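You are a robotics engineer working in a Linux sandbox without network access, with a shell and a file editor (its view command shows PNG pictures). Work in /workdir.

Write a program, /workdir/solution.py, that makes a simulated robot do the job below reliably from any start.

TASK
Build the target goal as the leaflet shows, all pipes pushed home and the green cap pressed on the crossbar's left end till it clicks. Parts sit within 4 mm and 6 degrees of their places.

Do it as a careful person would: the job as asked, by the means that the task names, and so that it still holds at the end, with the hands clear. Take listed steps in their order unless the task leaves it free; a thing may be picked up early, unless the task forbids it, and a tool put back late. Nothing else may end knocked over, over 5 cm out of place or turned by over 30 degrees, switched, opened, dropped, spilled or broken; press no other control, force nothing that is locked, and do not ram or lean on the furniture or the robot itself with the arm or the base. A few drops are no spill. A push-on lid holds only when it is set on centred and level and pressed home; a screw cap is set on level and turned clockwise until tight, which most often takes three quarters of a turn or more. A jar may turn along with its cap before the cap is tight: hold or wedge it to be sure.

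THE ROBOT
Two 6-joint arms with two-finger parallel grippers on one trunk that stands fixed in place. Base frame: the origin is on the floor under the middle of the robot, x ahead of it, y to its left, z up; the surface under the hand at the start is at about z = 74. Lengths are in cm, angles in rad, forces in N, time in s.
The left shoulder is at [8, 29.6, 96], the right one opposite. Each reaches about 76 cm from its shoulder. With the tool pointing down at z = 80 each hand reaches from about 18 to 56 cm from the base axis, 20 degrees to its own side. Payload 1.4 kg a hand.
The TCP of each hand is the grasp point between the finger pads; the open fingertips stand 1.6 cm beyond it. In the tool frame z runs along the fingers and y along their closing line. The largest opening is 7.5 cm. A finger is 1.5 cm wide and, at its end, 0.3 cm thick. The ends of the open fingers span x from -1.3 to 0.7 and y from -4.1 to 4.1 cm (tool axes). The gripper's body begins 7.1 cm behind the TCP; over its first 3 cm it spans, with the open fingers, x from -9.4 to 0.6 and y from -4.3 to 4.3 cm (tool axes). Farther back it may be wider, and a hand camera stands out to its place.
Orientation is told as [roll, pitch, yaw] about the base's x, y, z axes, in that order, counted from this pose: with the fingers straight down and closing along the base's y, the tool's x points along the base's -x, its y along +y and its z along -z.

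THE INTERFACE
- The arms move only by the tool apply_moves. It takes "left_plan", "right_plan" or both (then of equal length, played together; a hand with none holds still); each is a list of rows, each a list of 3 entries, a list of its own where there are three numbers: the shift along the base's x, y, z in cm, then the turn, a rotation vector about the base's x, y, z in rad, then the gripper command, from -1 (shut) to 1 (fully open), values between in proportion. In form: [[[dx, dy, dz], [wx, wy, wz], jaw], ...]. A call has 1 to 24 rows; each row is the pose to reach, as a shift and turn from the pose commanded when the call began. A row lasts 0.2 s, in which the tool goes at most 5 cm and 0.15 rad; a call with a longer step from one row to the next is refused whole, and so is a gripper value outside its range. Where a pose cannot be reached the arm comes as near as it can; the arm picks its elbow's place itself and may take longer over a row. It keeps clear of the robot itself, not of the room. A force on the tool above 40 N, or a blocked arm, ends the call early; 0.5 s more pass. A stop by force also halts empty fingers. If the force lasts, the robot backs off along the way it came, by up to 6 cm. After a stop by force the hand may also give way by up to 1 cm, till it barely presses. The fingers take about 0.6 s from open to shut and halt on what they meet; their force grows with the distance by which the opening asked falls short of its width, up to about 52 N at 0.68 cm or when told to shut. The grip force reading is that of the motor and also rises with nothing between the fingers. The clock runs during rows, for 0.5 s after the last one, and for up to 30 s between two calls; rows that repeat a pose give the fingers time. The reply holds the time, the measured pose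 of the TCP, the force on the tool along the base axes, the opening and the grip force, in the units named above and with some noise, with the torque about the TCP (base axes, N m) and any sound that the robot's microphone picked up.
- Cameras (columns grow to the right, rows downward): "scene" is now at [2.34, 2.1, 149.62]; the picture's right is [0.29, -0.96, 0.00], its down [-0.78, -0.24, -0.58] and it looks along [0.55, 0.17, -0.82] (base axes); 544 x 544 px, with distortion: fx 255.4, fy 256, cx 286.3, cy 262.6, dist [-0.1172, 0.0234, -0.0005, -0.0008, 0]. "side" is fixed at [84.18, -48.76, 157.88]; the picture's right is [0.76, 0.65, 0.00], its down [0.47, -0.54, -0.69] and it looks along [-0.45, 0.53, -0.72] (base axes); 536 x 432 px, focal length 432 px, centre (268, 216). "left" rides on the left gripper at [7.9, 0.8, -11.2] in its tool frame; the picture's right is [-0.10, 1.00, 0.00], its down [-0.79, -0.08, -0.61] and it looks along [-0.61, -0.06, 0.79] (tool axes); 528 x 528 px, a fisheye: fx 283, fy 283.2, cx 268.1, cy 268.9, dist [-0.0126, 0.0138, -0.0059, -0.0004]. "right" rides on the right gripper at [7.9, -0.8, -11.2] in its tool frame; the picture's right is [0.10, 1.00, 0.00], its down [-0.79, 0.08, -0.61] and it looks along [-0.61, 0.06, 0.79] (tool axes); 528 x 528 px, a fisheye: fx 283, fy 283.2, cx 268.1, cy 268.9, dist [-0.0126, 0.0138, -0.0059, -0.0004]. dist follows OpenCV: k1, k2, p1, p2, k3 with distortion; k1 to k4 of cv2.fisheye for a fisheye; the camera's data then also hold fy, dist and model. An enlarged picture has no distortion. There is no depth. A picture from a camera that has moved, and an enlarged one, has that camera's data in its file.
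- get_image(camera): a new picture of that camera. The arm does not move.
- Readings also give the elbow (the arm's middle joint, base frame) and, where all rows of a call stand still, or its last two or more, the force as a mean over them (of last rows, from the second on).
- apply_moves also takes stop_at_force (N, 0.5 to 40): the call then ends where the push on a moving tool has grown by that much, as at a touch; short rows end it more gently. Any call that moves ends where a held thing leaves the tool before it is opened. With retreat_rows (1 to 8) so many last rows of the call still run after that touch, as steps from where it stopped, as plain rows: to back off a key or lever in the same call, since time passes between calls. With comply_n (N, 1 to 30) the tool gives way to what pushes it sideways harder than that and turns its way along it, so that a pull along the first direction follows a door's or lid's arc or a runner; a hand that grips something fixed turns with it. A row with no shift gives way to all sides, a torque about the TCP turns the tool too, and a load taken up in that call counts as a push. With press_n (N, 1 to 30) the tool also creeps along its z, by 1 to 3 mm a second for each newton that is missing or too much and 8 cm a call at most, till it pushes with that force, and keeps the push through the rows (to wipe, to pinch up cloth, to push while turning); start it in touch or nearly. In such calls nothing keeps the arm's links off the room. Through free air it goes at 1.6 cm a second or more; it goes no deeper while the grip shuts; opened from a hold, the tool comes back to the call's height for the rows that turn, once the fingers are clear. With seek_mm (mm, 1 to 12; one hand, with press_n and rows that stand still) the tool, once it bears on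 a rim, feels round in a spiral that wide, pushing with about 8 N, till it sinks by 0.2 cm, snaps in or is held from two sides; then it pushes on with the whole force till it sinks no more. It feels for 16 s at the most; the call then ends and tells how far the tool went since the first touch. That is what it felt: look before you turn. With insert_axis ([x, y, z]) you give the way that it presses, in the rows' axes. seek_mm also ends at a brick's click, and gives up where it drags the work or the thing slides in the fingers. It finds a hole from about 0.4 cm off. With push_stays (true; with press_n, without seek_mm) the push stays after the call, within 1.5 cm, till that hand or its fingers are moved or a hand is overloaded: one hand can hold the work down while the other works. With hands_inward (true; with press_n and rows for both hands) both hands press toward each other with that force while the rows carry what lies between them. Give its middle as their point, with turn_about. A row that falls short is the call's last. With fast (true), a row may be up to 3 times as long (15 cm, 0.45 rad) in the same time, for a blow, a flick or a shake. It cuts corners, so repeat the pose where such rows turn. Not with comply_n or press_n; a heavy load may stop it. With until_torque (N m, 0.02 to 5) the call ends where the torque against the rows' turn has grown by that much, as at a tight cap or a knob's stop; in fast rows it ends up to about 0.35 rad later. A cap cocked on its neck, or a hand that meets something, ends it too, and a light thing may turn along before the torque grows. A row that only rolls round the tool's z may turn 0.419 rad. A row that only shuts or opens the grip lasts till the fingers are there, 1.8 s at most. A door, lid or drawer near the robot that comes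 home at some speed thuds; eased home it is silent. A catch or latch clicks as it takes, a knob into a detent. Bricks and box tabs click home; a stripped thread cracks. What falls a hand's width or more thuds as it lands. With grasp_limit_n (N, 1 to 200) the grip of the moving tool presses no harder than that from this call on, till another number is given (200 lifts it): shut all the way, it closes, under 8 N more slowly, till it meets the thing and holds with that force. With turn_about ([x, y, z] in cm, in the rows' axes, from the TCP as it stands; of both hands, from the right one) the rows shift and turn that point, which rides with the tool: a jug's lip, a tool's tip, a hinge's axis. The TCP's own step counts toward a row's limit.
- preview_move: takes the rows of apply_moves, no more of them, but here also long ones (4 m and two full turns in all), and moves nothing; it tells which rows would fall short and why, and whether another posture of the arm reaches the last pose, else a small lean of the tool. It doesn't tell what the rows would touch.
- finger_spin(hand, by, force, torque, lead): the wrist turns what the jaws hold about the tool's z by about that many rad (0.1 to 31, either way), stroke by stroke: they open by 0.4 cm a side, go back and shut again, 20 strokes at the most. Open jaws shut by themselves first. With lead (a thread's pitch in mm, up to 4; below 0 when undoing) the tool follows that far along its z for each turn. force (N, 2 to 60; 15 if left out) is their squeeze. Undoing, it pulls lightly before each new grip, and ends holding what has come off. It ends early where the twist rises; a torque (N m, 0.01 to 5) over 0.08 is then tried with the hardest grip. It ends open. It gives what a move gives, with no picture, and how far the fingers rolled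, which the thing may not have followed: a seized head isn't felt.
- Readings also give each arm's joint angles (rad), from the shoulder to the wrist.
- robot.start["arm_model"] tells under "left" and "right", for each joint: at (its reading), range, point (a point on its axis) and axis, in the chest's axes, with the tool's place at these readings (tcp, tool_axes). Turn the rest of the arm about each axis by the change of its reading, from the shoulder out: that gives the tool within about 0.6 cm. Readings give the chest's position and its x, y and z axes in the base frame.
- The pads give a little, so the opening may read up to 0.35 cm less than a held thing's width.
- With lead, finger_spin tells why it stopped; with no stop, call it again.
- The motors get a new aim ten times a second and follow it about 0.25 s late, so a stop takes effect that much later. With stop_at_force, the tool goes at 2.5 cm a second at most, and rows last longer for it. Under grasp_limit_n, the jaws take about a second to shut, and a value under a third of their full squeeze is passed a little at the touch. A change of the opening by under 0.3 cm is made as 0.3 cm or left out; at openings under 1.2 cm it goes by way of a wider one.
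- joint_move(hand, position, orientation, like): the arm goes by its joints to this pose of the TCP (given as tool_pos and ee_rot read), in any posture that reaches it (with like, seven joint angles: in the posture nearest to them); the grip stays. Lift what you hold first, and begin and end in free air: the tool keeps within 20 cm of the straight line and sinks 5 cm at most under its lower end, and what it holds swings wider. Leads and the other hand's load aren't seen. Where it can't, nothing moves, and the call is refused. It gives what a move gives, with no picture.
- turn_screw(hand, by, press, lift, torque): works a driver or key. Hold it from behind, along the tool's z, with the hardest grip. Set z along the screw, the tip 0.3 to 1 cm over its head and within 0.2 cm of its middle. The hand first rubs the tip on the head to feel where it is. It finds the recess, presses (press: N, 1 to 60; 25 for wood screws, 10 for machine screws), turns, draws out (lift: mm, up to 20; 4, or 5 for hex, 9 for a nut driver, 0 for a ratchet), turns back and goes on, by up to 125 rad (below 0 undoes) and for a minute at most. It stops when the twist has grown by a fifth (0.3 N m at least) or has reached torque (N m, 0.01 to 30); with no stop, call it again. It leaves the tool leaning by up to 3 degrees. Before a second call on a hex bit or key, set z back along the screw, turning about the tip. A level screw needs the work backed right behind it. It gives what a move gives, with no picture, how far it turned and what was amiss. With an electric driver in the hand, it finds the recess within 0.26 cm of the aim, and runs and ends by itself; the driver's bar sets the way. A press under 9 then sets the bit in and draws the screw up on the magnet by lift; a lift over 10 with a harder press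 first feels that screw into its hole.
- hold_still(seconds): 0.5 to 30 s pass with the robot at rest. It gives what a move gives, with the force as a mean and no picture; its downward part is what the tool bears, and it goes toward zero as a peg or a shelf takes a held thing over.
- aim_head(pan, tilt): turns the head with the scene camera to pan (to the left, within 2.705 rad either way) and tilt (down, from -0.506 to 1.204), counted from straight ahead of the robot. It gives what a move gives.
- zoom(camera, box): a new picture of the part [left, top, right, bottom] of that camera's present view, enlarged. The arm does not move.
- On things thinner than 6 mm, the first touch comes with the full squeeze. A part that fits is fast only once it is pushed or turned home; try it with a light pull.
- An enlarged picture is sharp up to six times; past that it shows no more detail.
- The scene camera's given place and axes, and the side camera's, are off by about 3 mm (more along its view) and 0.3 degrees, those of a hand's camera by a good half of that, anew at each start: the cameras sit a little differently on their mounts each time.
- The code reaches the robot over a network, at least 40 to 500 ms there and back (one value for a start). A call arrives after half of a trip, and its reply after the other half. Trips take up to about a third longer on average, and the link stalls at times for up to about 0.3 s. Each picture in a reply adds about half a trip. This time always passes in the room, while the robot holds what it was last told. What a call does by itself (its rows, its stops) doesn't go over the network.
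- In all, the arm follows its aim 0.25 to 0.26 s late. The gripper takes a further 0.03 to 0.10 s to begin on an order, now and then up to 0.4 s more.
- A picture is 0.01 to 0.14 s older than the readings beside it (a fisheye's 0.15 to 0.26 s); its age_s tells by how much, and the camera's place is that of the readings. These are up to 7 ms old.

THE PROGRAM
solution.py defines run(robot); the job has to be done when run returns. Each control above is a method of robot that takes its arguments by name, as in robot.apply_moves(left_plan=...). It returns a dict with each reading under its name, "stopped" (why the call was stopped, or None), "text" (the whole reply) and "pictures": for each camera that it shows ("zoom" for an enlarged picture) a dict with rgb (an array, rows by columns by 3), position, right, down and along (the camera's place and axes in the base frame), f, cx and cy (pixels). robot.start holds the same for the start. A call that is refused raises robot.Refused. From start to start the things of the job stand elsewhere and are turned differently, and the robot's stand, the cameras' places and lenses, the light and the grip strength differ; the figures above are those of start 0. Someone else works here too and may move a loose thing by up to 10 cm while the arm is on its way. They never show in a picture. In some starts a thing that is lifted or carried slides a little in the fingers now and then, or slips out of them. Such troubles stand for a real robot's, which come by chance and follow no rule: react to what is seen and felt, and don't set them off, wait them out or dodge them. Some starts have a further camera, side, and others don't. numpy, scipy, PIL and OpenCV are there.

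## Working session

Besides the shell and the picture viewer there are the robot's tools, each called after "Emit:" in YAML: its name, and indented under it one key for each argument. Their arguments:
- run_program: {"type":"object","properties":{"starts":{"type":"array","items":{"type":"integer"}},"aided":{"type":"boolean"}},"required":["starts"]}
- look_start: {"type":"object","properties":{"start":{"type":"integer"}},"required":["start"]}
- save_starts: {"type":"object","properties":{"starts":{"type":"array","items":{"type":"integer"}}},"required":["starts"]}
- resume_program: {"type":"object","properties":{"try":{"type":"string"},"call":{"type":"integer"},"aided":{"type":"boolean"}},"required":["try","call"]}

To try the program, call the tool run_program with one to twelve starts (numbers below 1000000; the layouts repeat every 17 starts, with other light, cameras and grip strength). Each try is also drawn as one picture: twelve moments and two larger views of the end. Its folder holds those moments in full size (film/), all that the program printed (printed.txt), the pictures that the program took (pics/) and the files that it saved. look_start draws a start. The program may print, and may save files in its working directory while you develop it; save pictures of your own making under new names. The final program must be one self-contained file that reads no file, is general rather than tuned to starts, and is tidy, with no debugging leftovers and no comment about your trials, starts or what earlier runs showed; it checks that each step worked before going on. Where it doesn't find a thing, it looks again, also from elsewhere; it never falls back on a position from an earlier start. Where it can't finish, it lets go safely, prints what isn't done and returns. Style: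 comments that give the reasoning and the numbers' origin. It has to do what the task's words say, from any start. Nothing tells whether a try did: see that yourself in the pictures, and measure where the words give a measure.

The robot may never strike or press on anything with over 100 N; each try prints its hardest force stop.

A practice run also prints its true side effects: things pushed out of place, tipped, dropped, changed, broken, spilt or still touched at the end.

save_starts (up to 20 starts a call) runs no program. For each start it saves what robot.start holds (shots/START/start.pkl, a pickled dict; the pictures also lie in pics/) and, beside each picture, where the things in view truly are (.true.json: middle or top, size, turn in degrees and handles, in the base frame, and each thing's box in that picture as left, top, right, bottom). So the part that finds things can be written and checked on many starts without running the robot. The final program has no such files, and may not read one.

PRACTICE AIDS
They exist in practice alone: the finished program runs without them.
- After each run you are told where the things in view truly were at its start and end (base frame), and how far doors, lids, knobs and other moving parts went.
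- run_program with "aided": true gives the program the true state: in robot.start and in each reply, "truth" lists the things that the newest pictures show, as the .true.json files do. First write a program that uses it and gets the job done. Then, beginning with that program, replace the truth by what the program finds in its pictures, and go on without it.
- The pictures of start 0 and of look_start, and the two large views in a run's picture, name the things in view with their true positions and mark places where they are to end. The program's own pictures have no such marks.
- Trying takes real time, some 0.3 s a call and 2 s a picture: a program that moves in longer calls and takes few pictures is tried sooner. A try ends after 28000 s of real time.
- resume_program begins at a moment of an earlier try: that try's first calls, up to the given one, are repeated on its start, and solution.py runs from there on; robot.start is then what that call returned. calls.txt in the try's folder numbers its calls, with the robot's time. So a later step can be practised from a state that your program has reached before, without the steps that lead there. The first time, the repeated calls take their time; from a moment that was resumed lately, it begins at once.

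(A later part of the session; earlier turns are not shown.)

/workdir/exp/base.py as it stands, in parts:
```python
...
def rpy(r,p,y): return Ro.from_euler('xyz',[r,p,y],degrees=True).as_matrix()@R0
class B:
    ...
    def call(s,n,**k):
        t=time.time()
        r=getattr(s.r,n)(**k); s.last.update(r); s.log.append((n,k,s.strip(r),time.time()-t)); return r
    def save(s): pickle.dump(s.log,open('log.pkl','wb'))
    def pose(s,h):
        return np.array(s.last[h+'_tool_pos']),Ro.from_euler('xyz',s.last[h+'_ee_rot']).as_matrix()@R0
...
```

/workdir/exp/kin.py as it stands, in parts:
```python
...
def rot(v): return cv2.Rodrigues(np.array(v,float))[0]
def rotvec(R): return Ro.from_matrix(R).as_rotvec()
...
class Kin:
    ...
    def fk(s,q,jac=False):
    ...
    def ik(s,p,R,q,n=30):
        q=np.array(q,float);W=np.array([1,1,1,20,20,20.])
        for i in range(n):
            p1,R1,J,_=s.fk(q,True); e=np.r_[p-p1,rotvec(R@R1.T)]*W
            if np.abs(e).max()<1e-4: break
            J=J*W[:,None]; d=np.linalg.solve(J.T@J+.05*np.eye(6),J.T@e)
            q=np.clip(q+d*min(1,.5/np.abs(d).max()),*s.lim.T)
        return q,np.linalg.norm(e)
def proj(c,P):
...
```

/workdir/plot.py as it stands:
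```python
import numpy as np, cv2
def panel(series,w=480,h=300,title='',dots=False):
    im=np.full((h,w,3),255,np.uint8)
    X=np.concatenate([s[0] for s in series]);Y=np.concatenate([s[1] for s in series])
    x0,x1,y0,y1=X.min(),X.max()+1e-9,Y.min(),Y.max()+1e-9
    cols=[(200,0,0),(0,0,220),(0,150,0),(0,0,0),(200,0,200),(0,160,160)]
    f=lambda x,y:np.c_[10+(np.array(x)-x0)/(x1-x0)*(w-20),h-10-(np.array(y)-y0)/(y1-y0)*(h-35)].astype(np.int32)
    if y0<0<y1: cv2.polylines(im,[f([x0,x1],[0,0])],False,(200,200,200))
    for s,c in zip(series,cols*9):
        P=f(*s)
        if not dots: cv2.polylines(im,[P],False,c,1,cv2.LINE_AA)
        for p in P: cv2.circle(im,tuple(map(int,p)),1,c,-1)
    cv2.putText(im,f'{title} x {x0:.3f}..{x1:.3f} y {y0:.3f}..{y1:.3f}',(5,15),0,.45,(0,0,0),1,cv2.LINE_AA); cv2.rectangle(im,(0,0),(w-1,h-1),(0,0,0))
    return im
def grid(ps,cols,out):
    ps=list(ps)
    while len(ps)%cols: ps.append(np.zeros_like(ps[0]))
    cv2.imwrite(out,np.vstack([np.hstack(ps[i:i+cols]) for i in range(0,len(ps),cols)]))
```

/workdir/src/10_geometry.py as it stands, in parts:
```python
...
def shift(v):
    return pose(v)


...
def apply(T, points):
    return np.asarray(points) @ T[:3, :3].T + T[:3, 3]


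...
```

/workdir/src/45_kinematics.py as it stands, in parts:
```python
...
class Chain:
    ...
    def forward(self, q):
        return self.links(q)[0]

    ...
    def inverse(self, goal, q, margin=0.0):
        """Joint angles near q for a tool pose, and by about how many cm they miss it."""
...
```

```bash
cd /workdir && cat dev.py mont.py exp/base.py exp/kin.py exp/e4.py tmp/reg.py tmp/hand.py
```

```text
import os
os.environ.setdefault('OPENBLAS_NUM_THREADS','1')
import glob,json,pickle,sys,time
from PIL import Image
for _f in sorted(glob.glob('/workdir/src/*.py')): exec(compile(open(_f).read(),_f,'exec'))
from mont import mont
from plot import panel,grid
np.set_printoptions(precision=3,suppress=True,linewidth=200)
def loadpic(f):
    f=f.replace('.png','').replace('.json','')
    d=json.load(open(f+'.json')); d['rgb']=np.array(Image.open(f+'.png').convert('RGB')); return d
def overlay(view,sets,k=2,extra=()):
    im=cv2.resize(np.clip(view.rgb,0,255).astype(np.uint8),None,fx=k,fy=k,interpolation=cv2.INTER_CUBIC)
    for e in sets:
        if not len(e): continue
        off,w=e.match(2.5)
        for p,o,ww in zip(e.uv,off,w):
            cv2.circle(im,tuple(np.round(((p+.5)*k-.5)*8).astype(int).tolist()),8,(0,255,0) if ww>0 and abs(o)<1.2 else (255,0,255),-1,cv2.LINE_AA,3)
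    for T,solids in extra:
        eye=apply(inv(T),view.camera.pose[:3,3])
        for s in solids:
            for pts,*_ in s.edges(eye,.15):
                for p in view.pixels(apply(T,pts)):
                    if np.abs(p).max()<2000: cv2.circle(im,tuple(np.round((p+.5)*k-.5).astype(int).tolist()),0,(0,255,255),-1)
    return im
import sys
from PIL import Image, ImageDraw
def mont(files,out,cols=2,size=None,label=True):
    ims=[Image.open(f).convert('RGB') if isinstance(f,str) else Image.fromarray(f) for f in files]
    if size: ims=[i.resize((size,int(size*i.height/i.width)),Image.LANCZOS) for i in ims]
    w=max(i.width for i in ims);h=max(i.height for i in ims)
    rows=(len(ims)+cols-1)//cols
    M=Image.new('RGB',(w*cols,h*rows))
    for k,i in enumerate(ims):
        if label and isinstance(files[k],str):
            ImageDraw.Draw(i).text((2,2),'/'.join(files[k].split('/')[-3:]),fill=(255,255,0))
        M.paste(i,(k%cols*w,k//cols*h))
    M.save(out)
if __name__=='__main__':
    mont(sys.argv[4:],sys.argv[1],int(sys.argv[2]),int(sys.argv[3]))
import numpy as np, pickle, time, os, sys
from scipy.spatial.transform import Rotation as Ro
np.set_printoptions(precision=3,suppress=True,linewidth=200)
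R0=np.diag([-1.,1,-1])
def rpy(r,p,y): return Ro.from_euler('xyz',[r,p,y],degrees=True).as_matrix()@R0
class B:
    def __init__(s,robot):
        s.r=robot; s.last=dict(robot.start); s.log=[('start',{},s.strip(robot.start))]
    def strip(s,r):
        d=dict(r); d['pictures']={k:{a:b for a,b in v.items() if a!='rgb'} for k,v in r.get('pictures',{}).items()}; return d
    def call(s,n,**k):
        t=time.time()
        r=getattr(s.r,n)(**k); s.last.update(r); s.log.append((n,k,s.strip(r),time.time()-t)); return r
    def save(s): pickle.dump(s.log,open('log.pkl','wb'))
    def pose(s,h):
        return np.array(s.last[h+'_tool_pos']),Ro.from_euler('xyz',s.last[h+'_ee_rot']).as_matrix()@R0
    def rel(s,h,d,w=(0,0,0),jaw=1,n=None,hold=0,**k):
        d=np.array(d,float);w=np.array(w,float)
        n=n or max(1,int(np.ceil(max(np.linalg.norm(d)/3,np.linalg.norm(w)/.12))))
        rows=[[list(d*(i+1)/n),list(w*(i+1)/n),jaw] for i in range(n)]
        rows+=[rows[-1]]*hold
        return s.call('apply_moves',**{h+'_plan':rows},**k)
    def go(s,h,p,R,jaw=1,**k):
        p0,Ra=s.pose(h)
        return s.rel(h,np.array(p)-p0,Ro.from_matrix(R@Ra.T).as_rotvec(),jaw,**k)
import cv2
def rot(v): return cv2.Rodrigues(np.array(v,float))[0]
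def rotvec(R): return Ro.from_matrix(R).as_rotvec()
IDX=[0,1,3,4,5,6]
class Kin:
    def __init__(s,start,h):
        m=start['arm_model'][h]; o=np.array([0,0,96.])
        s.q0=np.array(m['at'])[IDX]; s.lim=np.array(m['range'])[IDX]
        s.pt=np.array(m['point'])[IDX]+o; a=np.array(m['axis'])[IDX]; s.ax=a/np.linalg.norm(a,axis=1)[:,None]
        s.p=np.array(m['tcp'])+o; s.R=Ro.from_matrix(np.array(m['tool_axes']).T).as_matrix()
    def fk(s,q,jac=False):
        R=np.eye(3);t=np.zeros(3);A=[];P=[]
        for a,p,d in zip(s.ax,s.pt,q-s.q0):
            A.append(R@a);P.append(R@p+t)
            r=rot(a*d); t=t+R@(p-r@p); R=R@r
        p=R@s.p+t
        if jac:
            A=np.array(A);P=np.array(P)
            return p,R@s.R,np.vstack([np.cross(A,p-P).T,A.T]),P
        return p,R@s.R
    def ik(s,p,R,q,n=30):
        q=np.array(q,float);W=np.array([1,1,1,20,20,20.])
        for i in range(n):
            p1,R1,J,_=s.fk(q,True); e=np.r_[p-p1,rotvec(R@R1.T)]*W
            if np.abs(e).max()<1e-4: break
            J=J*W[:,None]; d=np.linalg.solve(J.T@J+.05*np.eye(6),J.T@e)
            q=np.clip(q+d*min(1,.5/np.abs(d).max()),*s.lim.T)
        return q,np.linalg.norm(e)
def proj(c,P):
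    P=np.atleast_2d(P)-np.array(c['position']); x,y,z=(P@np.array([c['right'],c['down'],c['along']]).T).T
    if c.get('model')=='fisheye':
        r=np.hypot(x,y)+1e-9;t=np.arctan2(r,z);k=c['dist'];td=t*(1+k[0]*t**2+k[1]*t**4+k[2]*t**6+k[3]*t**8);u,v=x/r*td,y/r*td
    else:
        u,v=x/z,y/z
        if c.get('dist') is not None:
            k1,k2,p1,p2,k3=c['dist'];r=u*u+v*v;g=1+k1*r+k2*r*r+k3*r**3
            u,v=u*g+2*p1*u*v+p2*(r+2*u*u),v*g+p1*(r+2*v*v)+2*p2*u*v
    return np.c_[c['f']*u+c['cx'],c.get('fy',c['f'])*v+c['cy']]
def run(robot):
    b=B(robot)
    K={h:Kin(robot.start,h) for h in('left','right')}
    qc={h:K[h].q0.copy() for h in K}
    def goq(h,q,jaw,hold=0,n=None):
        p0,Ra=K[h].fk(qc[h]);p1,R1=K[h].fk(q)
        n=n or int(max(np.linalg.norm(p1-p0)/2.5,np.linalg.norm(rotvec(R1@Ra.T))/.1))+1
        rows=[]
        for i in range(n):
            p,R=K[h].fk(qc[h]+(q-qc[h])*(i+1)/n); rows.append([list(p-p0),list(rotvec(R@Ra.T)),jaw])
        qc[h]=q.copy()
        r=b.call('apply_moves',**{h+'_plan':rows+[rows[-1]]*hold})
        if r['stopped']: print('STOP',r['stopped'])
        return r
    def go(h,p,R,jaw,**k): return goq(h,K[h].ik(np.array(p,float),R,qc[h])[0],jaw,**k)
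    kp=np.array([80,80,80,10,10,10.])
    try:
      for p,R in [([35,12,0],rpy(0,-20,-30)),([40,10,0],rpy(0,-45,-10))]:
        p=np.array(p,float); go('left',p+[0,0,90],R,-1); go('left',p+[0,0,77],R,-1); go('left',p+[0,0,75],R,-1,n=5)
        q0=np.array(b.last['left_joint angles'])[IDX]; J=K['left'].fk(q0,True)[2]
        for F in [3,6,10,15,20,25,30,20,10,0]:
            r=goq('left',q0+J[2]*-F*.01/kp,-1,hold=3,n=4); q=np.array(r['left_joint angles'])[IDX]
            Jn=K['left'].fk(q,True)[2]
            print(F,r['left_tool_pos'],r['left_mean force'],'e',qc['left']-q,'tau',-Jn[:3].T@np.array(r['left_mean force'])*.01,'dq',q-q0)
        go('left',p+[0,0,90],R,-1,hold=2); print('free',qc['left']-np.array(b.last['left_joint angles'])[IDX])
      go('left',[36,8,102],rpy(0,-55,-90),1); go('right',[36,-20,102],rpy(0,0,0),1)
      for y in(-10,-6,-3,0,2):
          r=go('right',[36,y,102],rpy(0,0,0),1 if y<-4 else -1,hold=4); print(y,r['right_tool_pos'],r['left_tool_pos'],[k for k in r if k not in robot.start])
          if y==-6:
              c=b.call('get_image',camera='left')['pictures']['left']; u=proj(c,b.pose('right')[0]+[3,0,3])[0].astype(int).tolist()
              b.call('zoom',camera='left',box=[u[0]-80,u[1]-80,u[0]+80,u[1]+80])
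      go('right',[36,-10,102],rpy(0,0,0),1)
      go('left',[36,14,112],rpy(0,-55,-90),1,hold=4); c=b.call('get_image',camera='left')['pictures']['left']; u=proj(c,b.pose('right')[0]+[3,0,3])[0].astype(int).tolist()
      b.call('zoom',camera='left',box=[u[0]-60,u[1]-60,u[0]+60,u[1]+60])
      go('right',[20,-35,103],rpy(0,0,0),1);go('left',[20,35,103],rpy(0,0,0),1)
      b.call('get_image',camera='scene');b.call('get_image',camera='side')
    finally: b.save()
import sys; sys.path.insert(0,'/workdir')
from dev import *
for run in ['runs/005_start10','runs/005_start8']:
  st,res=pickle.load(open(run+'/hand.pkl','rb'))
  for h in('left','right'):
    ch=Chain(st['arm_model'][h],shift(96*Z)); R=[r for r in res if r[0]==h and r[4]>.55]
    for use in [('off','tool'),('off','tool','sag'),('off','tool','sag','base'),('off','tool','sag','play'),('off','tool','sag','play','gain'),('off','tool','sag','play','gain','base')]:
        A=[];b=[];prev=R[0][1];sg=np.zeros(6)
        for _,q,Tr,T,s,dbt in R:
            _,J=ch.jacobian(q); _,P,ax=ch.links(q)
            cm=[(P[2]+P[1])/2,(P[3]+P[2])/2,P[3],P[4],apply(Tr,(-4.4,0,-11))];ms=[1.4,1,.4,.4,1.];first=[1,2,2,3,5]
            tau=np.array([sum(m*np.cross(c-P[j],-Z)@ax[j] for c,m,f in zip(cm,ms,first) if f>=j) for j in range(6)])*.098
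            sg=np.where(np.abs(q-prev)>.004,np.sign(q-prev),sg);prev=q
            M=dict(off=(J,.05),tool=(np.kron(np.eye(2),Tr[:3,:3]),sigmas(.5,.03)),sag=(J*tau,.005),base=(adjoint(shift(P[0]-Tr[:3,3])),sigmas(.5,.01)),play=(J*sg,.003),gain=(J*(q-ch.zero),.01))
            A.append(np.hstack([M[k][0] for k in use]));S=np.concatenate([np.broadcast_to(M[k][1],6) for k in use]);b.append(np.r_[T[:3,3]-Tr[:3,3],rotvec(T[:3,:3]@Tr[:3,:3].T)])
        W=np.tile(1/sigmas(.05,.002),len(b));A=np.vstack(A);b=np.concatenate(b)
        x=np.linalg.solve((A*W[:,None]**2).T@A+np.diag(1/S**2),A.T@(W**2*b)); r=(b-A@x).reshape(-1,6)
        print(run[-2:],h,use,np.sqrt((r**2).mean(0))*sigmas(1,1/DEG))
    for k,v in zip(use,x.reshape(-1,6)): print('     ',k,v*(sigmas(1,1/DEG) if k in('tool','base') else 1/DEG))
import sys; sys.path.insert(0,'/workdir')
from dev import *
rng=np.random.default_rng(0)
def from_truth(B,truth):
    out=[]
    for t in truth:
        n=t['name'];c=np.array(t['centre']);R=rot(Z*(t['yaw']+90)*DEG)
        sh={'goal frame':frame_shape(),'long pipe':pipe_shape(LONG),'short pipe':pipe_shape(SHORT),'post pad':pad_shape(),'tee fitting':tee_shape(),'slip cap':cap_shape('black'),'net panel':net_shape(),'crossbar':bar_shape()}.get(n) or target_shape(n.split()[0])
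        if t['tilt']>45: R=R@rot(-Y*90*DEG); T=pose(c,R)@shift(-Z*t['size'][2]/2)
        else: T=pose((c[0],c[1],t['foot_top_z'][0]),R)
        p=Part(B,n,sh);p.place(T);p.loosen((.03,.03,.02),(.001,.001,.3*DEG),shift(c));out.append(p)
    return out
if __name__=='__main__':
  for run in sys.argv[1:]:
    log=pickle.load(open(run+'/log.pkl','rb')); st=log[0][2]
    files=[f for f in sorted(glob.glob(run+'/pics/*.png')) if '/000_' not in f]
    B=Belief(); parts=from_truth(B,st['truth'])
    def tool(h):
        m=st['arm_model'][h]; return inv(camera_pose(st['pictures'][h]))@pose(np.array(m['tcp'])+96*Z,Rotation.from_matrix(np.array(m['tool_axes']).T).as_matrix())
    H=Node(B,np.eye(4),np.zeros(6)); C=Node(B,np.eye(4),np.zeros(6),H); res=[];k=0;ims=[]
    for l in log[1:]:
        if 'clock' in l[2]: last=l[2]
        if not l[2]['pictures']: continue
        f=files[k];k+=1;h=l[1]['camera']
        if l[0]!='get_image' or h not in('left','right'): continue
        p=loadpic(f); Tr=camera_pose(p)@tool(h); H.place(Tr.copy()); H.loosen(.5,2*DEG); C.value=inv(tool(h))
        v=View(p,C); g=gripper_shape(last[h+'_opening'])
        blk=lambda v,part:[(q.pose,q.solids,.02) for q in parts if q is not part]+[(H.pose,g,.3)]
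        s=fit(B,v,parts,blk,rng,0); D=inv(Tr)@H.value; q=np.array(last[h+'_joint angles'])[[0,1,3,4,5,6]]
        if s is None: continue
        print(f[-13:-4],'%.2f'%s,q,H.value[:3,3]-Tr[:3,3],rotvec(D[:3,:3])/DEG) if run.endswith('10') and k%2 else 0
        res.append((h,q,Tr,H.value.copy(),s,H.doubt(H.pose)))
        if k%12==0: ims.append(overlay(v,[Edges(v,p,blk(v,p)) for p in parts],extra=[(H.pose,g)]))
    pickle.dump((st,res),open(run+'/hand.pkl','wb'))
  mont(ims[:3],'tmp/a.png',3,640)
```

View /workdir/start0/pics/000_scene.png

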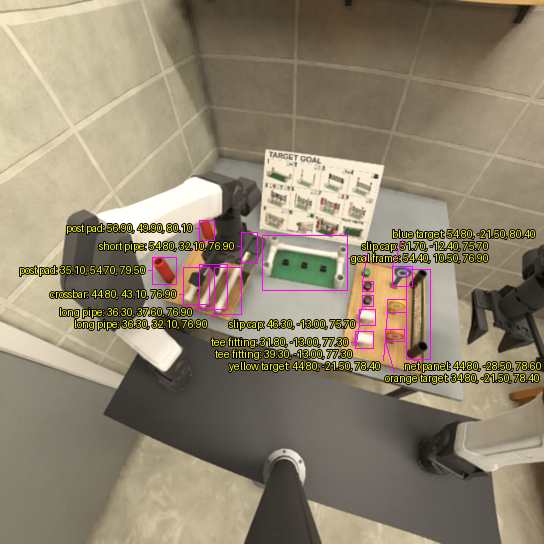

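View /workdir/start0/pics/000_side.png

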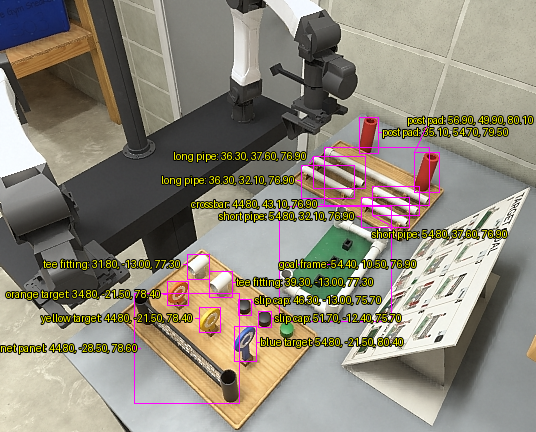

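```bash
cd /workdir && python3 -c "
import pickle
l=pickle.load(open('runs/006_start0/log.pkl','rb'))
for e in l[-3:]: print(e[0], e[2]['text'], e[2]['stopped']); print('---')
s=pickle.load(open('shots/0/start.pkl','rb'))
print(s.keys()); print(s['arm_model'])
print({k:v for k,v in s['pictures']['left'].items() if k!='rgb'})
print({k:v for k,v in s['pictures']['scene'].items() if k!='rgb'})
"; cat shots/0/pics/000_scene.true.json | head -c 5000; ls runs/*/pics | head -150 | tr '\n' ' '
```

```text
apply_moves clock: 44.5
left_tool_pos: [39.31, 10.68, 74.75]
left_ee_rot: [0.03, -0.736, -0.213]
left_force: [0.5, 0.3, 17.1]
left_mean force: [0.73, 0.28, 16.55]
left_wrist_torque: [-0.06, -0.08, -0.05]
left_opening: 0.0
left_grip_force: 40.0
left_joint angles: [0.62, 0.548, 0.0, 2.391, -0.482, 1.868, 0.312]
left_elbow: [18.81, 20.91, 118.51]
right_tool_pos: [30.49, -38.29, 96.01]
right_ee_rot: [-0.01, 0.024, -0.012]
right_force: [-0.7, 0.0, 1.1]
right_mean force: [-0.11, 0.07, -0.14]
right_wrist_torque: [0.0, -0.01, 0.0]
right_opening: 7.49
right_grip_force: 0.1
right_joint angles: [-0.271, 0.131, 0.0, 1.77, 1.262, 1.588, -0.26]
right_elbow: [11.19, -31.49, 122.18]
left joints allow a turn about the tool's z of: [2.443, -1.745]
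chest position: [-0.03, 0.01, 96.01]
chest axes: [[1.0, 0.0, 0.0002], [0.0, 1.0, 0.0001], [-0.0002, -0.0001, 1.0]]
head pan, tilt: [0.293, 0.953] None
---
apply_moves clock: 46.6
left_tool_pos: [39.16, 10.81, 74.52]
left_ee_rot: [0.036, -0.73, -0.216]
left_force: [-0.2, 0.2, 23.4]
left_mean force: [-0.78, 0.63, 22.64]
left_wrist_torque: [-0.06, -0.11, 0.02]
left_opening: 0.0
left_grip_force: 39.7
left_joint angles: [0.618, 0.553, 0.0, 2.391, -0.48, 1.869, 0.309]
left_elbow: [18.89, 20.8, 118.5]
right_tool_pos: [30.49, -38.28, 96.01]
right_ee_rot: [-0.01, 0.024, -0.012]
right_force: [-0.1, 0.7, 0.9]
right_mean force: [-0.01, -0.11, 0.11]
right_wrist_torque: [0.01, 0.0, -0.03]
right_opening: 7.49
right_grip_force: 0.1
right_joint angles: [-0.271, 0.131, 0.0, 1.77, 1.262, 1.588, -0.26]
right_elbow: [11.19, -31.49, 122.18]
left joints allow a turn about the tool's z of: [2.269, -1.745]
chest position: [-0.04, 0.0, 96.01]
chest axes: [[1.0, 0.0, 0.0003], [0.0, 1.0, 0.0001], [-0.0003, -0.0001, 1.0]]
head pan, tilt: [0.293, 0.953] None
---
apply_moves clock: 47.8
left_tool_pos: [39.09, 11.0, 74.3]
left_ee_rot: [0.042, -0.724, -0.218]
left_force: [1.1, -0.2, 24.2]
left_wrist_torque: [-0.04, -0.16, -0.02]
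left_opening: 0.0
left_grip_force: 40.0
left_joint angles: [0.616, 0.559, 0.0, 2.391, -0.478, 1.869, 0.309]
left_elbow: [19.09, 20.79, 118.39]
left hand out of reach, approached as far as the arm can: row 3 (row 3: the arm would meet the robot's body; short by 0.9 cm and 0.035 rad)
right_tool_pos: [30.49, -38.29, 96.01]
right_ee_rot: [-0.01, 0.024, -0.012]
right_force: [0.0, 1.2, 0.9]
right_wrist_torque: [0.02, 0.02, 0.02]
right_opening: 7.49
right_grip_force: 0.0
right_joint angles: [-0.271, 0.131, 0.0, 1.77, 1.262, 1.588, -0.26]
right_elbow: [11.19, -31.49, 122.18]
left joints allow a turn about the tool's z of: [2.094, -1.745]
chest position: [-0.04, 0.0, 96.01]
chest axes: [[1.0, 0.0, 0.0003], [0.0, 1.0, 0.0001], [-0.0003, -0.0001, 1.0]]
head pan, tilt: [0.293, 0.953] None
---
dict_keys(['stopped', 'text', 'clock', 'left_tool_pos', 'left_ee_rot', 'left_force', 'left_wrist_torque', 'left_opening', 'left_grip_force', 'left_joint angles', 'left_elbow', 'right_tool_pos', 'right_ee_rot', 'right_force', 'right_wrist_torque', 'right_opening', 'right_grip_force', 'right_joint angles', 'right_elbow', 'chest position', 'chest axes', 'head pan, tilt', 'pictures', 'arm_model'])
{'left': {'at': [0.17698, 0.09721, 0.0, 1.80135, 1.2439, 1.58511, 0.17157], 'range': [[-2.58309, 3.01942], [-1.53589, 2.05949], [0.0, 0.0], [0.03491, 3.05433], [-1.53589, 1.53589], [0.03491, 3.10669], [-2.05949, 2.05949]], 'point': [[6.0, 30.0, -4.09], [7.97, 29.65, 0.0], [7.97, 29.65, 0.0], [10.49, 29.19, 26.28], [35.23, 24.77, 24.07], [39.11, 24.08, 16.67], [35.23, 24.82, 13.14]], 'axis': [[0.0, 0.0, -1.0], [0.1761, 0.9844, 0.0], [0.0, 0.0, 0.0], [0.1761, 0.9844, 0.0], [0.1761, 0.9844, 0.0], [0.9844, -0.1761, -0.0008], [-0.0017, -0.0142, 0.9999]], 'slides': [False, False, False, False, False, False, False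], 'tcp': [30.85, 25.03, 0.03], 'tool_axes': [[-1.0, 0.0054, -0.0016], [0.0054, 0.9999, 0.0142], [0.0017, 0.0142, -0.9999]]}, 'right': {'at': [-0.27105, 0.13055, 0.0, 1.76924, 1.2617, 1.58755, -0.25953], 'range': [[-2.58309, 3.01942], [-1.53589, 2.05949], [0.0, 0.0], [0.03491, 3.05433], [-1.53589, 1.53589], [0.03491, 3.10669], [-2.05949, 2.05949]], 'point': [[6.0, -30.0, -4.09], [7.93, -30.53, 0.0], [7.93, -30.53, 0.0], [11.24, -31.45, 26.18], [35.45, -38.18, 23.93], [39.11, -39.2, 16.46], [35.22, -38.18, 13.01]], 'axis': [[0.0, 0.0, 1.0], [0.2678, 0.9635, 0.0], [0.0, 0.0, 0.0], [0.2678, 0.9635, 0.0], [0.2678, 0.9635, 0.0], [-0.9633, 0.2678, 0.0201], [-0.0238, -0.0107, -0.9997]], 'slides': [False, False, False, False, False, False, False], 'tcp': [30.51, -38.27, 0.02], 'tool_axes': [[-0.9997, 0.0115, 0.0237], [0.0113, 0.9999, -0.011], [-0.0238, -0.0107, -0.9997]]}}
{'position': array([ 23.  ,  25.62, 107.12]), 'right': array([0.1017, 0.9947, 0.0148]), 'down': array([ 0.7862, -0.0895,  0.6114]), 'along': array([ 0.6095, -0.0504, -0.7912]), 'f': 283.0, 'cx': 268.1, 'cy': 268.9, 'fy': 283.2, 'dist': array([-0.0126,  0.0138, -0.0059, -0.0004]), 'model': 'fisheye', 'age_s': 0.194}
{'position': array([  2.34,   2.1 , 149.62]), 'right': array([ 0.2893, -0.9572,  0.    ]), 'down': array([-0.7803, -0.2358, -0.5793]), 'along': array([ 0.5546,  0.1676, -0.8151]), 'f': 255.4, 'cx': 286.3, 'cy': 262.6, 'fy': 256.0, 'dist': array([-0.1172,  0.0234, -0.0005, -0.0008,  0.    ]), 'model': 'radial', 'age_s': 0.014}
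{"time_s": 0.0, "things": [{"name": "goal frame", "centre": [54.4, 10.5, 76.9], "size": [27.9, 14.9, 5.9], "yaw": -85.0, "tilt": 0, "foot_top_z": [74.0, 79.9], "box": [262, 235, 347, 290]}, {"name": "long pipe", "centre": [36.3, 37.6, 76.9], "size": [2.1, 2.1, 17.0], "yaw": -90.0, "tilt": 90, "foot_top_z": [75.7, 78.0], "box": [199, 264, 227, 309]}, {"name": "short pipe", "centre": [54.8, 37.6, 76.9], "size": [2.1, 2.1, 13.0], "yaw": -90.0, "tilt": 90, "foot_top_z": [75.7, 78.0]}, {"name": "post pad", "centre": [35.1, 54.7, 79.5], "size": [4.0, 4.0, 11.0], "yaw": -30.0, "tilt": 0, "foot_top_z": [74.0, 85.0], "box": [152, 257, 176, 284]}, {"name": "tee fitting", "centre": [31.8, -13.0, 77.3], "size": [4.4, 3.0, 5.4], "yaw": -90.0, "tilt": 0, "foot_top_z": [74.6, 80.0], "box": [355, 331, 373, 348]}, {"name": "slip cap", "centre": [46.3, -13.0, 75.7], "size": [2.9, 2.9, 2.2], "yaw": -90.0, "tilt": 0, "foot_top_z": [74.6, 76.8], "box": [362, 295, 373, 306]}, {"name": "long pipe", "centre": [36.3, 32.1, 76.9], "size": [2.1, 2.1, 17.0], "yaw": -90.0, "tilt": 90, "foot_top_z": [75.7, 78.0], "box": [214, 267, 241, 314]}, {"name": "short pipe", "centre": [54.8, 32.1, 76.9], "size": [2.1, 2.1, 13.0], "yaw": -90.0, "tilt": 90, "foot_top_z": [75.7, 78.0], "box": [241, 232, 257, 263]}, {"name": "post pad", "centre": [56.9, 49.9, 80.1], "size": [4.0, 4.0, 11.0], "yaw": -101.0, "tilt": 0, "foot_top_z": [74.6, 85.6], "box": [199, 220, 214, 240]}, {"name": "tee fitting", "centre": [39.3, -13.0, 77.3], "size": [4.4, 3.0, 5.4], "yaw": -90.0, "tilt": 0, "foot_top_z": [74.6, 80.0], "box": [359, 309, 375, 325]}, {"name": "slip cap", "centre": [51.7, -12.4, 75.7], "size": [2.9, 2.9, 2.2], "yaw": 61.0, "tilt": 0, "foot_top_z": [74.6, 76.8], "box": [362, 281, 373, 291]}, {"name": "net panel", "centre":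 [44.8, -28.5, 78.6], "size": [28.0, 3.0, 8.0], "yaw": 0.0, "tilt": 0, "foot_top_z": [74.6, 82.6], "box": [406, 269, 430, 359]}, {"name": "yellow target", "centre": [44.8, -21.5, 78.4], "size": [5.4, 0.8, 7.7], "yaw": -90.0, "tilt": 0, "foot_top_z": [74.6, 82.3], "box": [387, 299, 406, 312]}, {"name": "blue target", "centre": [54.8, -21.5, 80.4], "size": [5.4, 0.8, 11.7], "yaw": -90.0, "tilt": 0, "foot_top_z": [74.6, 86.3], "box": [392, 266, 412, 286]}, {"name": "orange target", "centre": [34.8, -21.5, 78.4], "size": [5.4, 0.8, 7.7], "yaw": -90.0, "tilt": 0, "foot_top_z": [74.6, 82.3], "box": [385, 329, 404, 341]}, {"name": "crossbar", "centre": [44.8, 43.1, 76.9], "size": [2.9, 2.9, 33.6], "yaw": -90.0, "tilt": 90, "foot_top_z": [75.4, 78.4], "box": [183, 267, 209, 304]}]}runs/001_start0/pics: 000_left.json 000_left.png 000_right.json 000_right.png 000_scene.json 000_scene.png 000_side.json 000_side.png 001_zoom.json 001_zoom.png 002_zoom.json 002_zoom.png 003_zoom.json 003_zoom.png 004_zoom.json 004_zoom.png 005_zoom.json 005_zoom.png 006_zoom.json 006_zoom.png 007_zoom.json 007_zoom.png  runs/003_start0/pics: 000_left.json 000_left.png 000_right.json 000_right.png 000_scene.json 000_scene.png 000_side.json 000_side.png 002_left.json 002_left.png 003_zoom.json 003_zoom.png  runs/004_start0/pics: 000_left.json 000_left.png 000_right.json 000_right.png 000_scene.json 000_scene.png 000_side.json 000_side.png 002_zoom.json 002_zoom.png 003_zoom.json 003_zoom.png 004_zoom.json 004_zoom.png 005_zoom.json 005_zoom.png 006_zoom.json 006_zoom.png 007_zoom.json 007_zoom.png 008_zoom.json 008_zoom.png 009_zoom.json 009_zoom.png 010_zoom.json 010_zoom.png 011_zoom.json 011_zoom.png 012_zoom.json 012_zoom.png 013_zoom.json 013_zoom.png 014_zoom.json 014_zoom.png 016_zoom.json 016_zoom.png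 017_zoom.json 017_zoom.png 018_zoom.json 018_zoom.png 019_zoom.json 019_zoom.png 020_zoom.json 020_zoom.png 021_zoom.json 021_zoom.png 022_zoom.json 022_zoom.png 023_zoom.json 023_zoom.png 024_zoom.json 024_zoom.png 025_zoom.json 025_zoom.png 026_zoom.json 026_zoom.png 027_zoom.json 027_zoom.png 028_zoom.json 028_zoom.png 031_left.json 031_left.png 033_left.json 033_left.png 034_zoom.json 034_zoom.png 035_zoom.json 035_zoom.png 036_zoom.json 036_zoom.png 039_left.json 039_left.png 040_zoom.json 040_zoom.png 041_zoom.json 041_zoom.png 042_zoom.json 042_zoom.png 044_left.json 044_left.png 047_right.json 047_right.png 049_right.json 049_right.png 050_zoom.json 050_zoom.png 051_zoom.json 051_zoom.png  runs/005_start10/pics: 000_left.json 000_left.png 000_right.json 000_right.png 000_scene.json 000_scene.png 000_side.json 000_side.png 379_scene.json 379_scene.png 380_zoom.json 380_zoom.png 382_left.json 382_left.png 384_left.json 384_left.png 386_left.json 386_left.png 388_left.json 388_left.png 390_left.json 
```

```bash
cd /workdir && python3 mont.py tmp/a.png 4 480 runs/004_start0/pics/{031_left,033_left,034_zoom,035_zoom,039_left,041_zoom,047_right,049_right,050_zoom,051_zoom}.png runs/001_start0/pics/00{1,4}_zoom.png
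```

```text
(no output)
```

View /workdir/tmp/a.png

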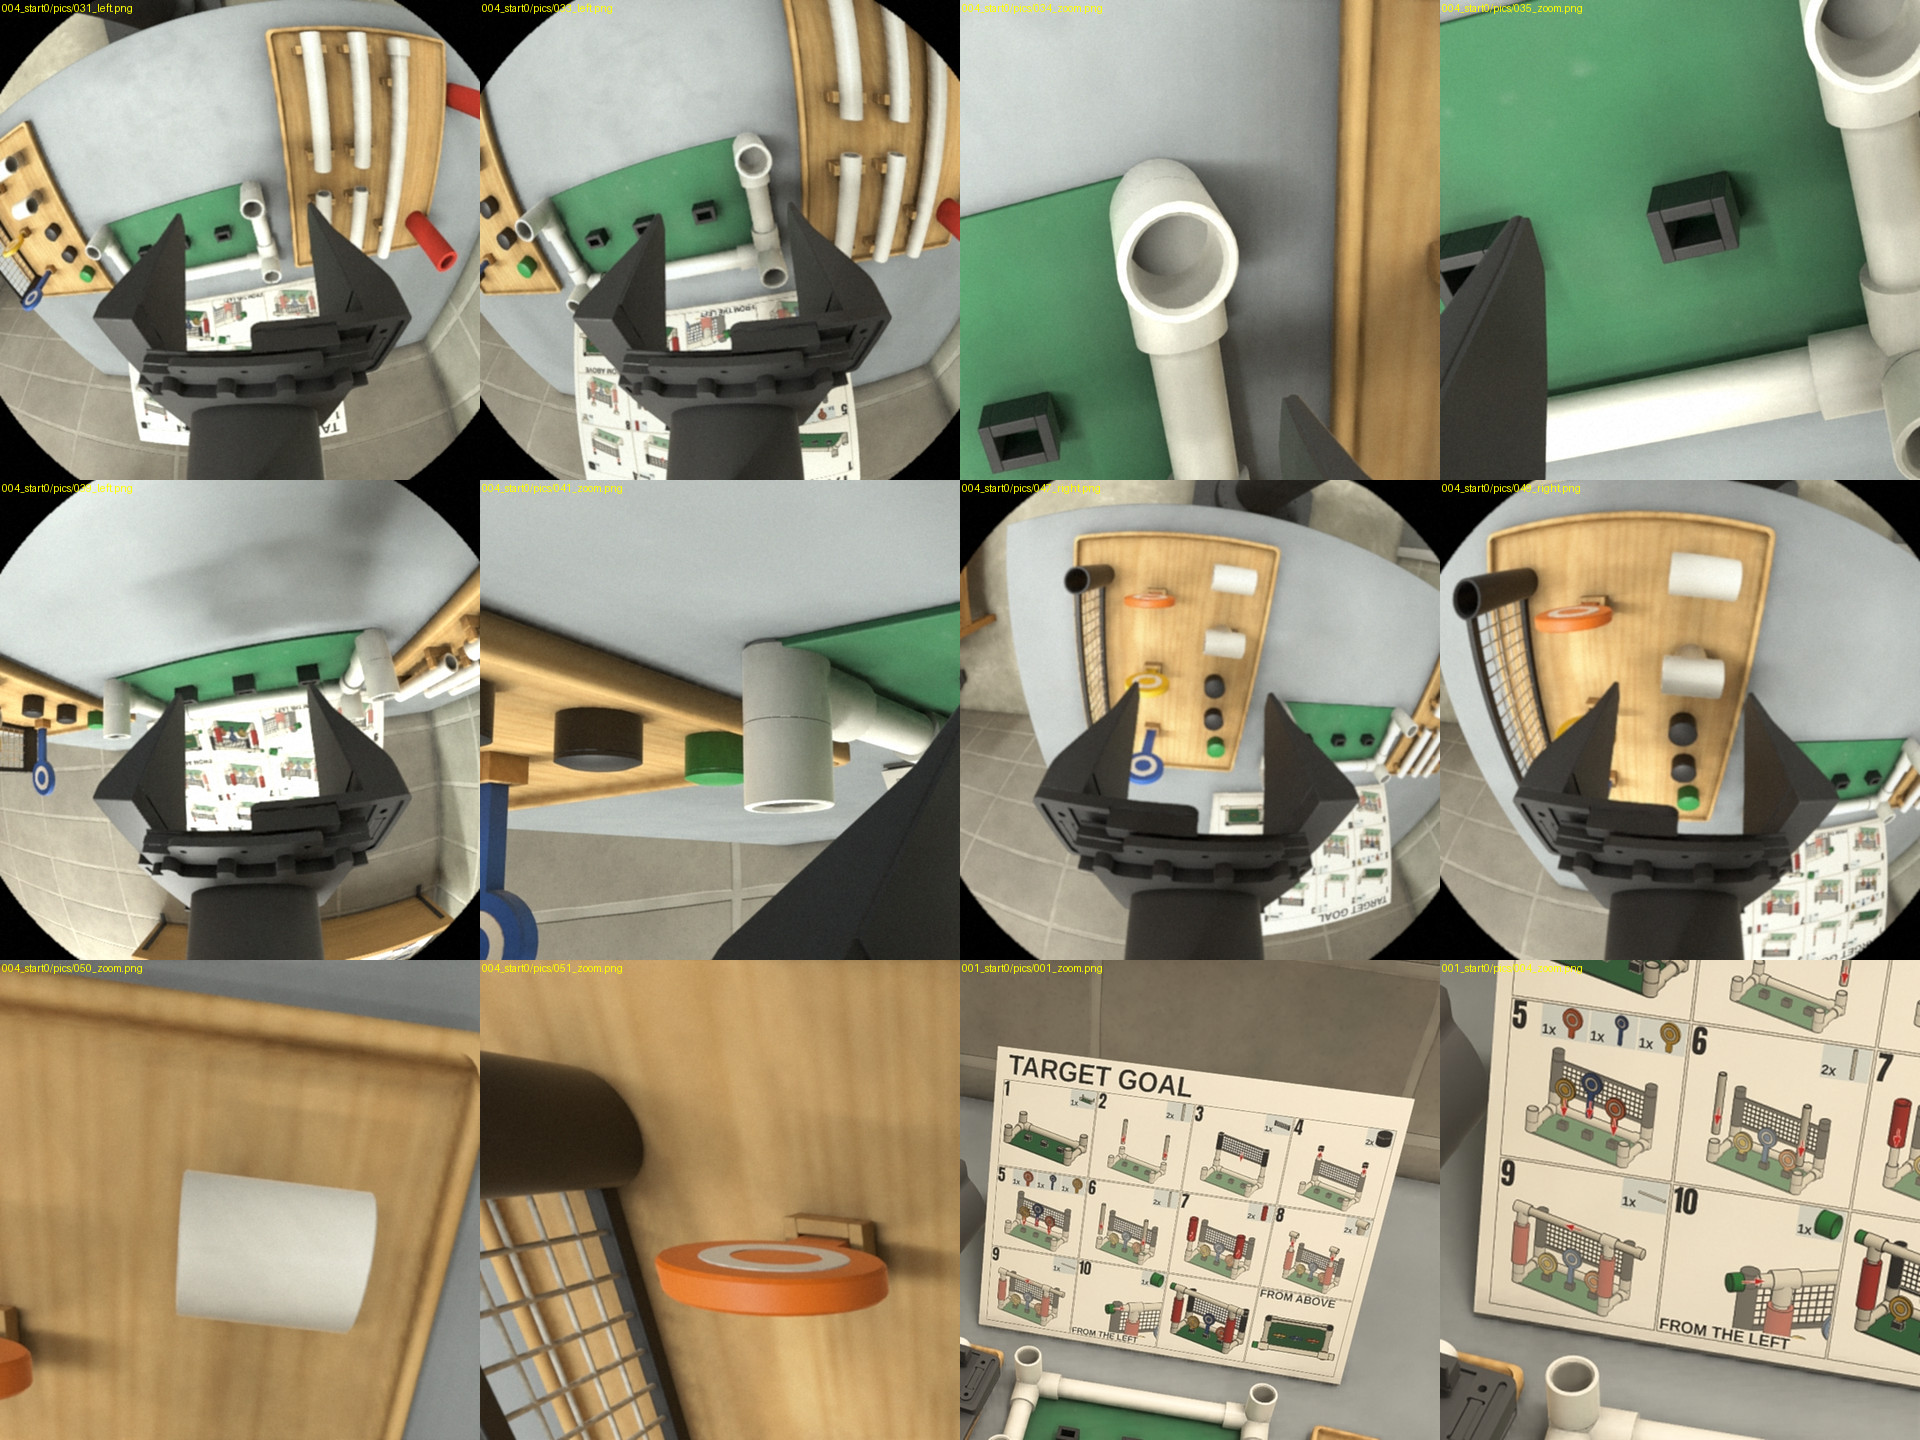

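```bash
cd /workdir && cat > exp/e5.py <<'EOF'
def run(robot):
    b=B(robot)
    K={h:Kin(robot.start,h) for h in('left','right')}
    qc={h:K[h].q0.copy() for h in K}
    def rows_to(h,q,jaw,n=None):
        p0,Ra=K[h].fk(qc[h]);p1,R1=K[h].fk(q)
        n=n or int(max(np.linalg.norm(p1-p0)/2.5,np.linalg.norm(rotvec(R1@Ra.T))/.1))+1
        rows=[]
        for i in range(n):
            p,R=K[h].fk(qc[h]+(q-qc[h])*(i+1)/n); rows.append([list(p-p0),list(rotvec(R@Ra.T)),jaw])
        return rows
    def goq(h,q,jaw,hold=0,n=None):
        rows=rows_to(h,q,jaw,n)
        qc[h]=q.copy()
        r=b.call('apply_moves',**{h+'_plan':(rows+[rows[-1]]*hold)[:24]})
        if r['stopped']: print('STOP',r['stopped'])
        for l in r['text'].split('\n'):
            if 'reach' in l: print(l)
        return r
    def go(h,p,R,jaw,**k): return goq(h,K[h].ik(np.array(p,float),R,qc[h])[0],jaw,**k)
    try:
      go('right',[20,-35,103],rpy(0,0,0),1);go('left',[20,35,103],rpy(0,0,0),1)
      b.call('get_image',camera='scene');b.call('get_image',camera='side');b.call('get_image',camera='left');b.call('get_image',camera='right')
      goq('left',np.array([.5,0,1.8,0,1.57,0]),1,n=20)
      first=True
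      for j4 in(1.57,1.1,.6,2.1):
        for j5 in(0,.6,-.6,1.2):
          goq('left',np.array([.5,0,1.8,0,j4,j5]),1,n=22)
          t=time.time()
          r=b.call('preview_move',left_plan=rows_to('left',np.array([.5,0,1.8,-1.5,j4,j5]),1,15))
          if first: print(r['text'][:900],[k for k in r],time.time()-t); first=False
          i=r['text'].find('row'); print(j4,j5,r['text'][i:i+90].replace('\n','|'))
      goq('left',np.array([.5,0,1.8,0,1.57,0]),1,n=20)
      go('left',[36,8,102],rpy(0,-55,-90),1,n=22); go('right',[36,-20,102],rpy(0,0,0),1)
      for y in(-10,-6,-3,0,2,4,5,6):
          r=go('right',[36,y,102],rpy(0,0,0),1 if y<-4 else -1,hold=4); print(y,r['right_tool_pos'],r['left_tool_pos'])
          if y==-6:
              c=b.call('get_image',camera='left')['pictures']['left']; u=proj(c,b.pose('right')[0]+[3,0,3])[0].astype(int).tolist()
              b.call('zoom',camera='left',box=[u[0]-80,u[1]-80,u[0]+80,u[1]+80])
          if 'reach' in r['text']: break
      b.call('get_image',camera='side')
      c=b.last['pictures']['side']; u=proj(c,b.pose('right')[0]+[0,5,8])[0].astype(int).tolist()
      b.call('zoom',camera='side',box=[u[0]-90,max(0,u[1]-70),u[0]+90,u[1]+70])
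      go('right',[36,-10,102],rpy(0,0,0),1)
      go('left',[36,14,112],rpy(0,-55,-90),1,hold=4); c=b.call('get_image',camera='left')['pictures']['left']; u=proj(c,b.pose('right')[0]+[3,0,3])[0].astype(int).tolist()
      b.call('zoom',camera='left',box=[u[0]-60,u[1]-60,u[0]+60,u[1]+60])
    finally: b.save()
EOF
cat exp/base.py exp/kin.py exp/e5.py > solution.py
```

```text
(no output)
```

Emit:
run_program:
  starts: [0]
  aided: true

```text
start 0: the program ran to its end; ended at 127 s after 58 calls; force stops 0; side effects: none; picture: runs/007_start0/film.png
truly, at the start (base frame, cm): goal frame middle [54.4, 10.5, 76.9], turned -85.0 degrees; long pipe middle [36.3, 37.6, 76.9], turned -90.0 degrees; short pipe middle [54.8, 37.6, 76.9], turned -90.0 degrees; post pad middle [35.1, 54.7, 79.5], turned -30.0 degrees; tee fitting middle [31.8, -13.0, 77.3], turned -90.0 degrees; slip cap middle [46.3, -13.0, 75.7], turned -90.0 degrees; long pipe middle [36.3, 32.1, 76.9], turned -90.0 degrees; short pipe middle [54.8, 32.1, 76.9], turned -90.0 degrees; post pad middle [56.9, 49.9, 80.1], turned -101.0 degrees; tee fitting middle [39.3, -13.0, 77.3], turned -90.0 degrees; slip cap middle [51.7, -12.4, 75.7], turned 61.0 degrees; net panel middle [44.8, -28.5, 78.6], turned 0.0 degrees; yellow target middle [44.8, -21.5, 78.4], turned -90.0 degrees; blue target middle [54.8, -21.5, 80.4], turned -90.0 degrees; orange target middle [34.8, -21.5, 78.4], turned -90.0 degrees; crossbar middle [44.8, 43.1, 76.9], turned -90.0 degrees
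truly, at the end (base frame, cm): goal frame middle [54.4, 10.5, 76.9], turned -85.0 degrees; long pipe middle [36.3, 37.6, 76.9], turned -90.0 degrees; short pipe middle [54.8, 37.6, 76.9], turned -90.0 degrees; post pad middle [35.1, 54.7, 79.5], turned -30.0 degrees; tee fitting middle [31.8, -13.0, 77.3], turned -90.0 degrees; slip cap middle [46.3, -13.0, 75.7], turned -90.0 degrees; long pipe middle [36.3, 32.1, 76.9], turned -90.0 degrees; short pipe middle [54.8, 32.1, 76.9], turned -90.0 degrees; post pad middle [56.9, 49.9, 80.1], turned -101.0 degrees; tee fitting middle [39.3, -13.0, 77.3], turned -90.0 degrees; slip cap middle [51.7, -12.4, 75.7], turned 61.0 degrees; net panel middle [44.8, -28.5, 78.6], turned 0.0 degrees; yellow target middle [44.8, -21.5, 78.4], turned -90.0 degrees; blue target middle [54.8, -21.5, 80.4], turned -90.0 degrees; orange target middle [34.8, -21.5, 78.4], turned -90.0 degrees; crossbar middle [44.8, 43.1, 76.9], turned -90.0 degrees
every row is in reach ['stopped', 'text', 'every row is in reach', 'truth', 'pictures'] 0.35447144508361816
1.57 0 row is in reach
1.57 0.6 row is in reach
1.57 -0.6 row is in reach
1.57 1.2 row is in reach
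1.1 0 row is in reach
1.1 0.6 row is in reach
1.1 -0.6 row is in reach
1.1 1.2 row is in reach
0.6 0 row is in reach
0.6 0.6 row is in reach
0.6 -0.6 row is in reach
0.6 1.2 row is in reach
2.1 0 row is in reach
2.1 0.6 row is in reach
2.1 -0.6 row is in reach
2.1 1.2 row is in reach
-10 [38.32, -8.94, 102.12] [35.65, 8.23, 101.74]
-6 [40.76, -2.91, 103.03] [35.65, 8.23, 101.74]
-3 [43.55, 2.6, 105.65] [35.65, 8.23, 101.74]
0 [40.53, 3.55, 101.69] [35.65, 8.23, 101.74]
2 [39.89, 5.53, 103.34] [35.65, 8.23, 101.74]
4 [39.08, 6.39, 102.65] [35.61, 8.34, 101.7]
5 [39.26, 6.92, 102.6] [35.64, 8.55, 101.66]
6 [39.11, 7.23, 102.25] [35.41, 8.77, 101.55]
```

```bash
cd /workdir && ls runs/007_start0/pics/*.png | tr '\n' ' '; python3 mont.py tmp/a.png 4 500 $(ls runs/007_start0/pics/*.png | grep -v 000_); python3 - <<'EOF'
from dev import *
l=pickle.load(open('runs/006_start0/log.pkl','rb'))
st=l[0][2]; ch=Chain(st['arm_model']['left'],shift(96*Z)); T=ch.forward(ch.zero); q=ch.zero
for e in l[1:]:
    r=e[1]['left_plan'][-1]; T=pose(T[:3,3]+r[0],rot(r[1])@T[:3,:3]); q,_=ch.inverse(T,q)
    if e in l[-4:] if False else True: last=(T[:3,3],q,apply(T,(7.9,.8,-11.2)),np.array(e[2]['left_joint angles'])[JOINTS])
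print(*last)
EOF
```

```text
runs/007_start0/pics/000_left.png runs/007_start0/pics/000_right.png runs/007_start0/pics/000_scene.png runs/007_start0/pics/000_side.png runs/007_start0/pics/003_scene.png runs/007_start0/pics/004_side.png runs/007_start0/pics/005_left.png runs/007_start0/pics/006_right.png runs/007_start0/pics/064_left.png runs/007_start0/pics/065_zoom.png runs/007_start0/pics/073_side.png runs/007_start0/pics/074_zoom.png runs/007_start0/pics/078_left.png runs/007_start0/pics/079_zoom.png [26.114 18.431 67.605] [ 0.621  0.684  2.472 -0.137  1.791  0.318] [16.414 20.311 77.138] [ 0.616  0.559  2.391 -0.478  1.869  0.309]
```

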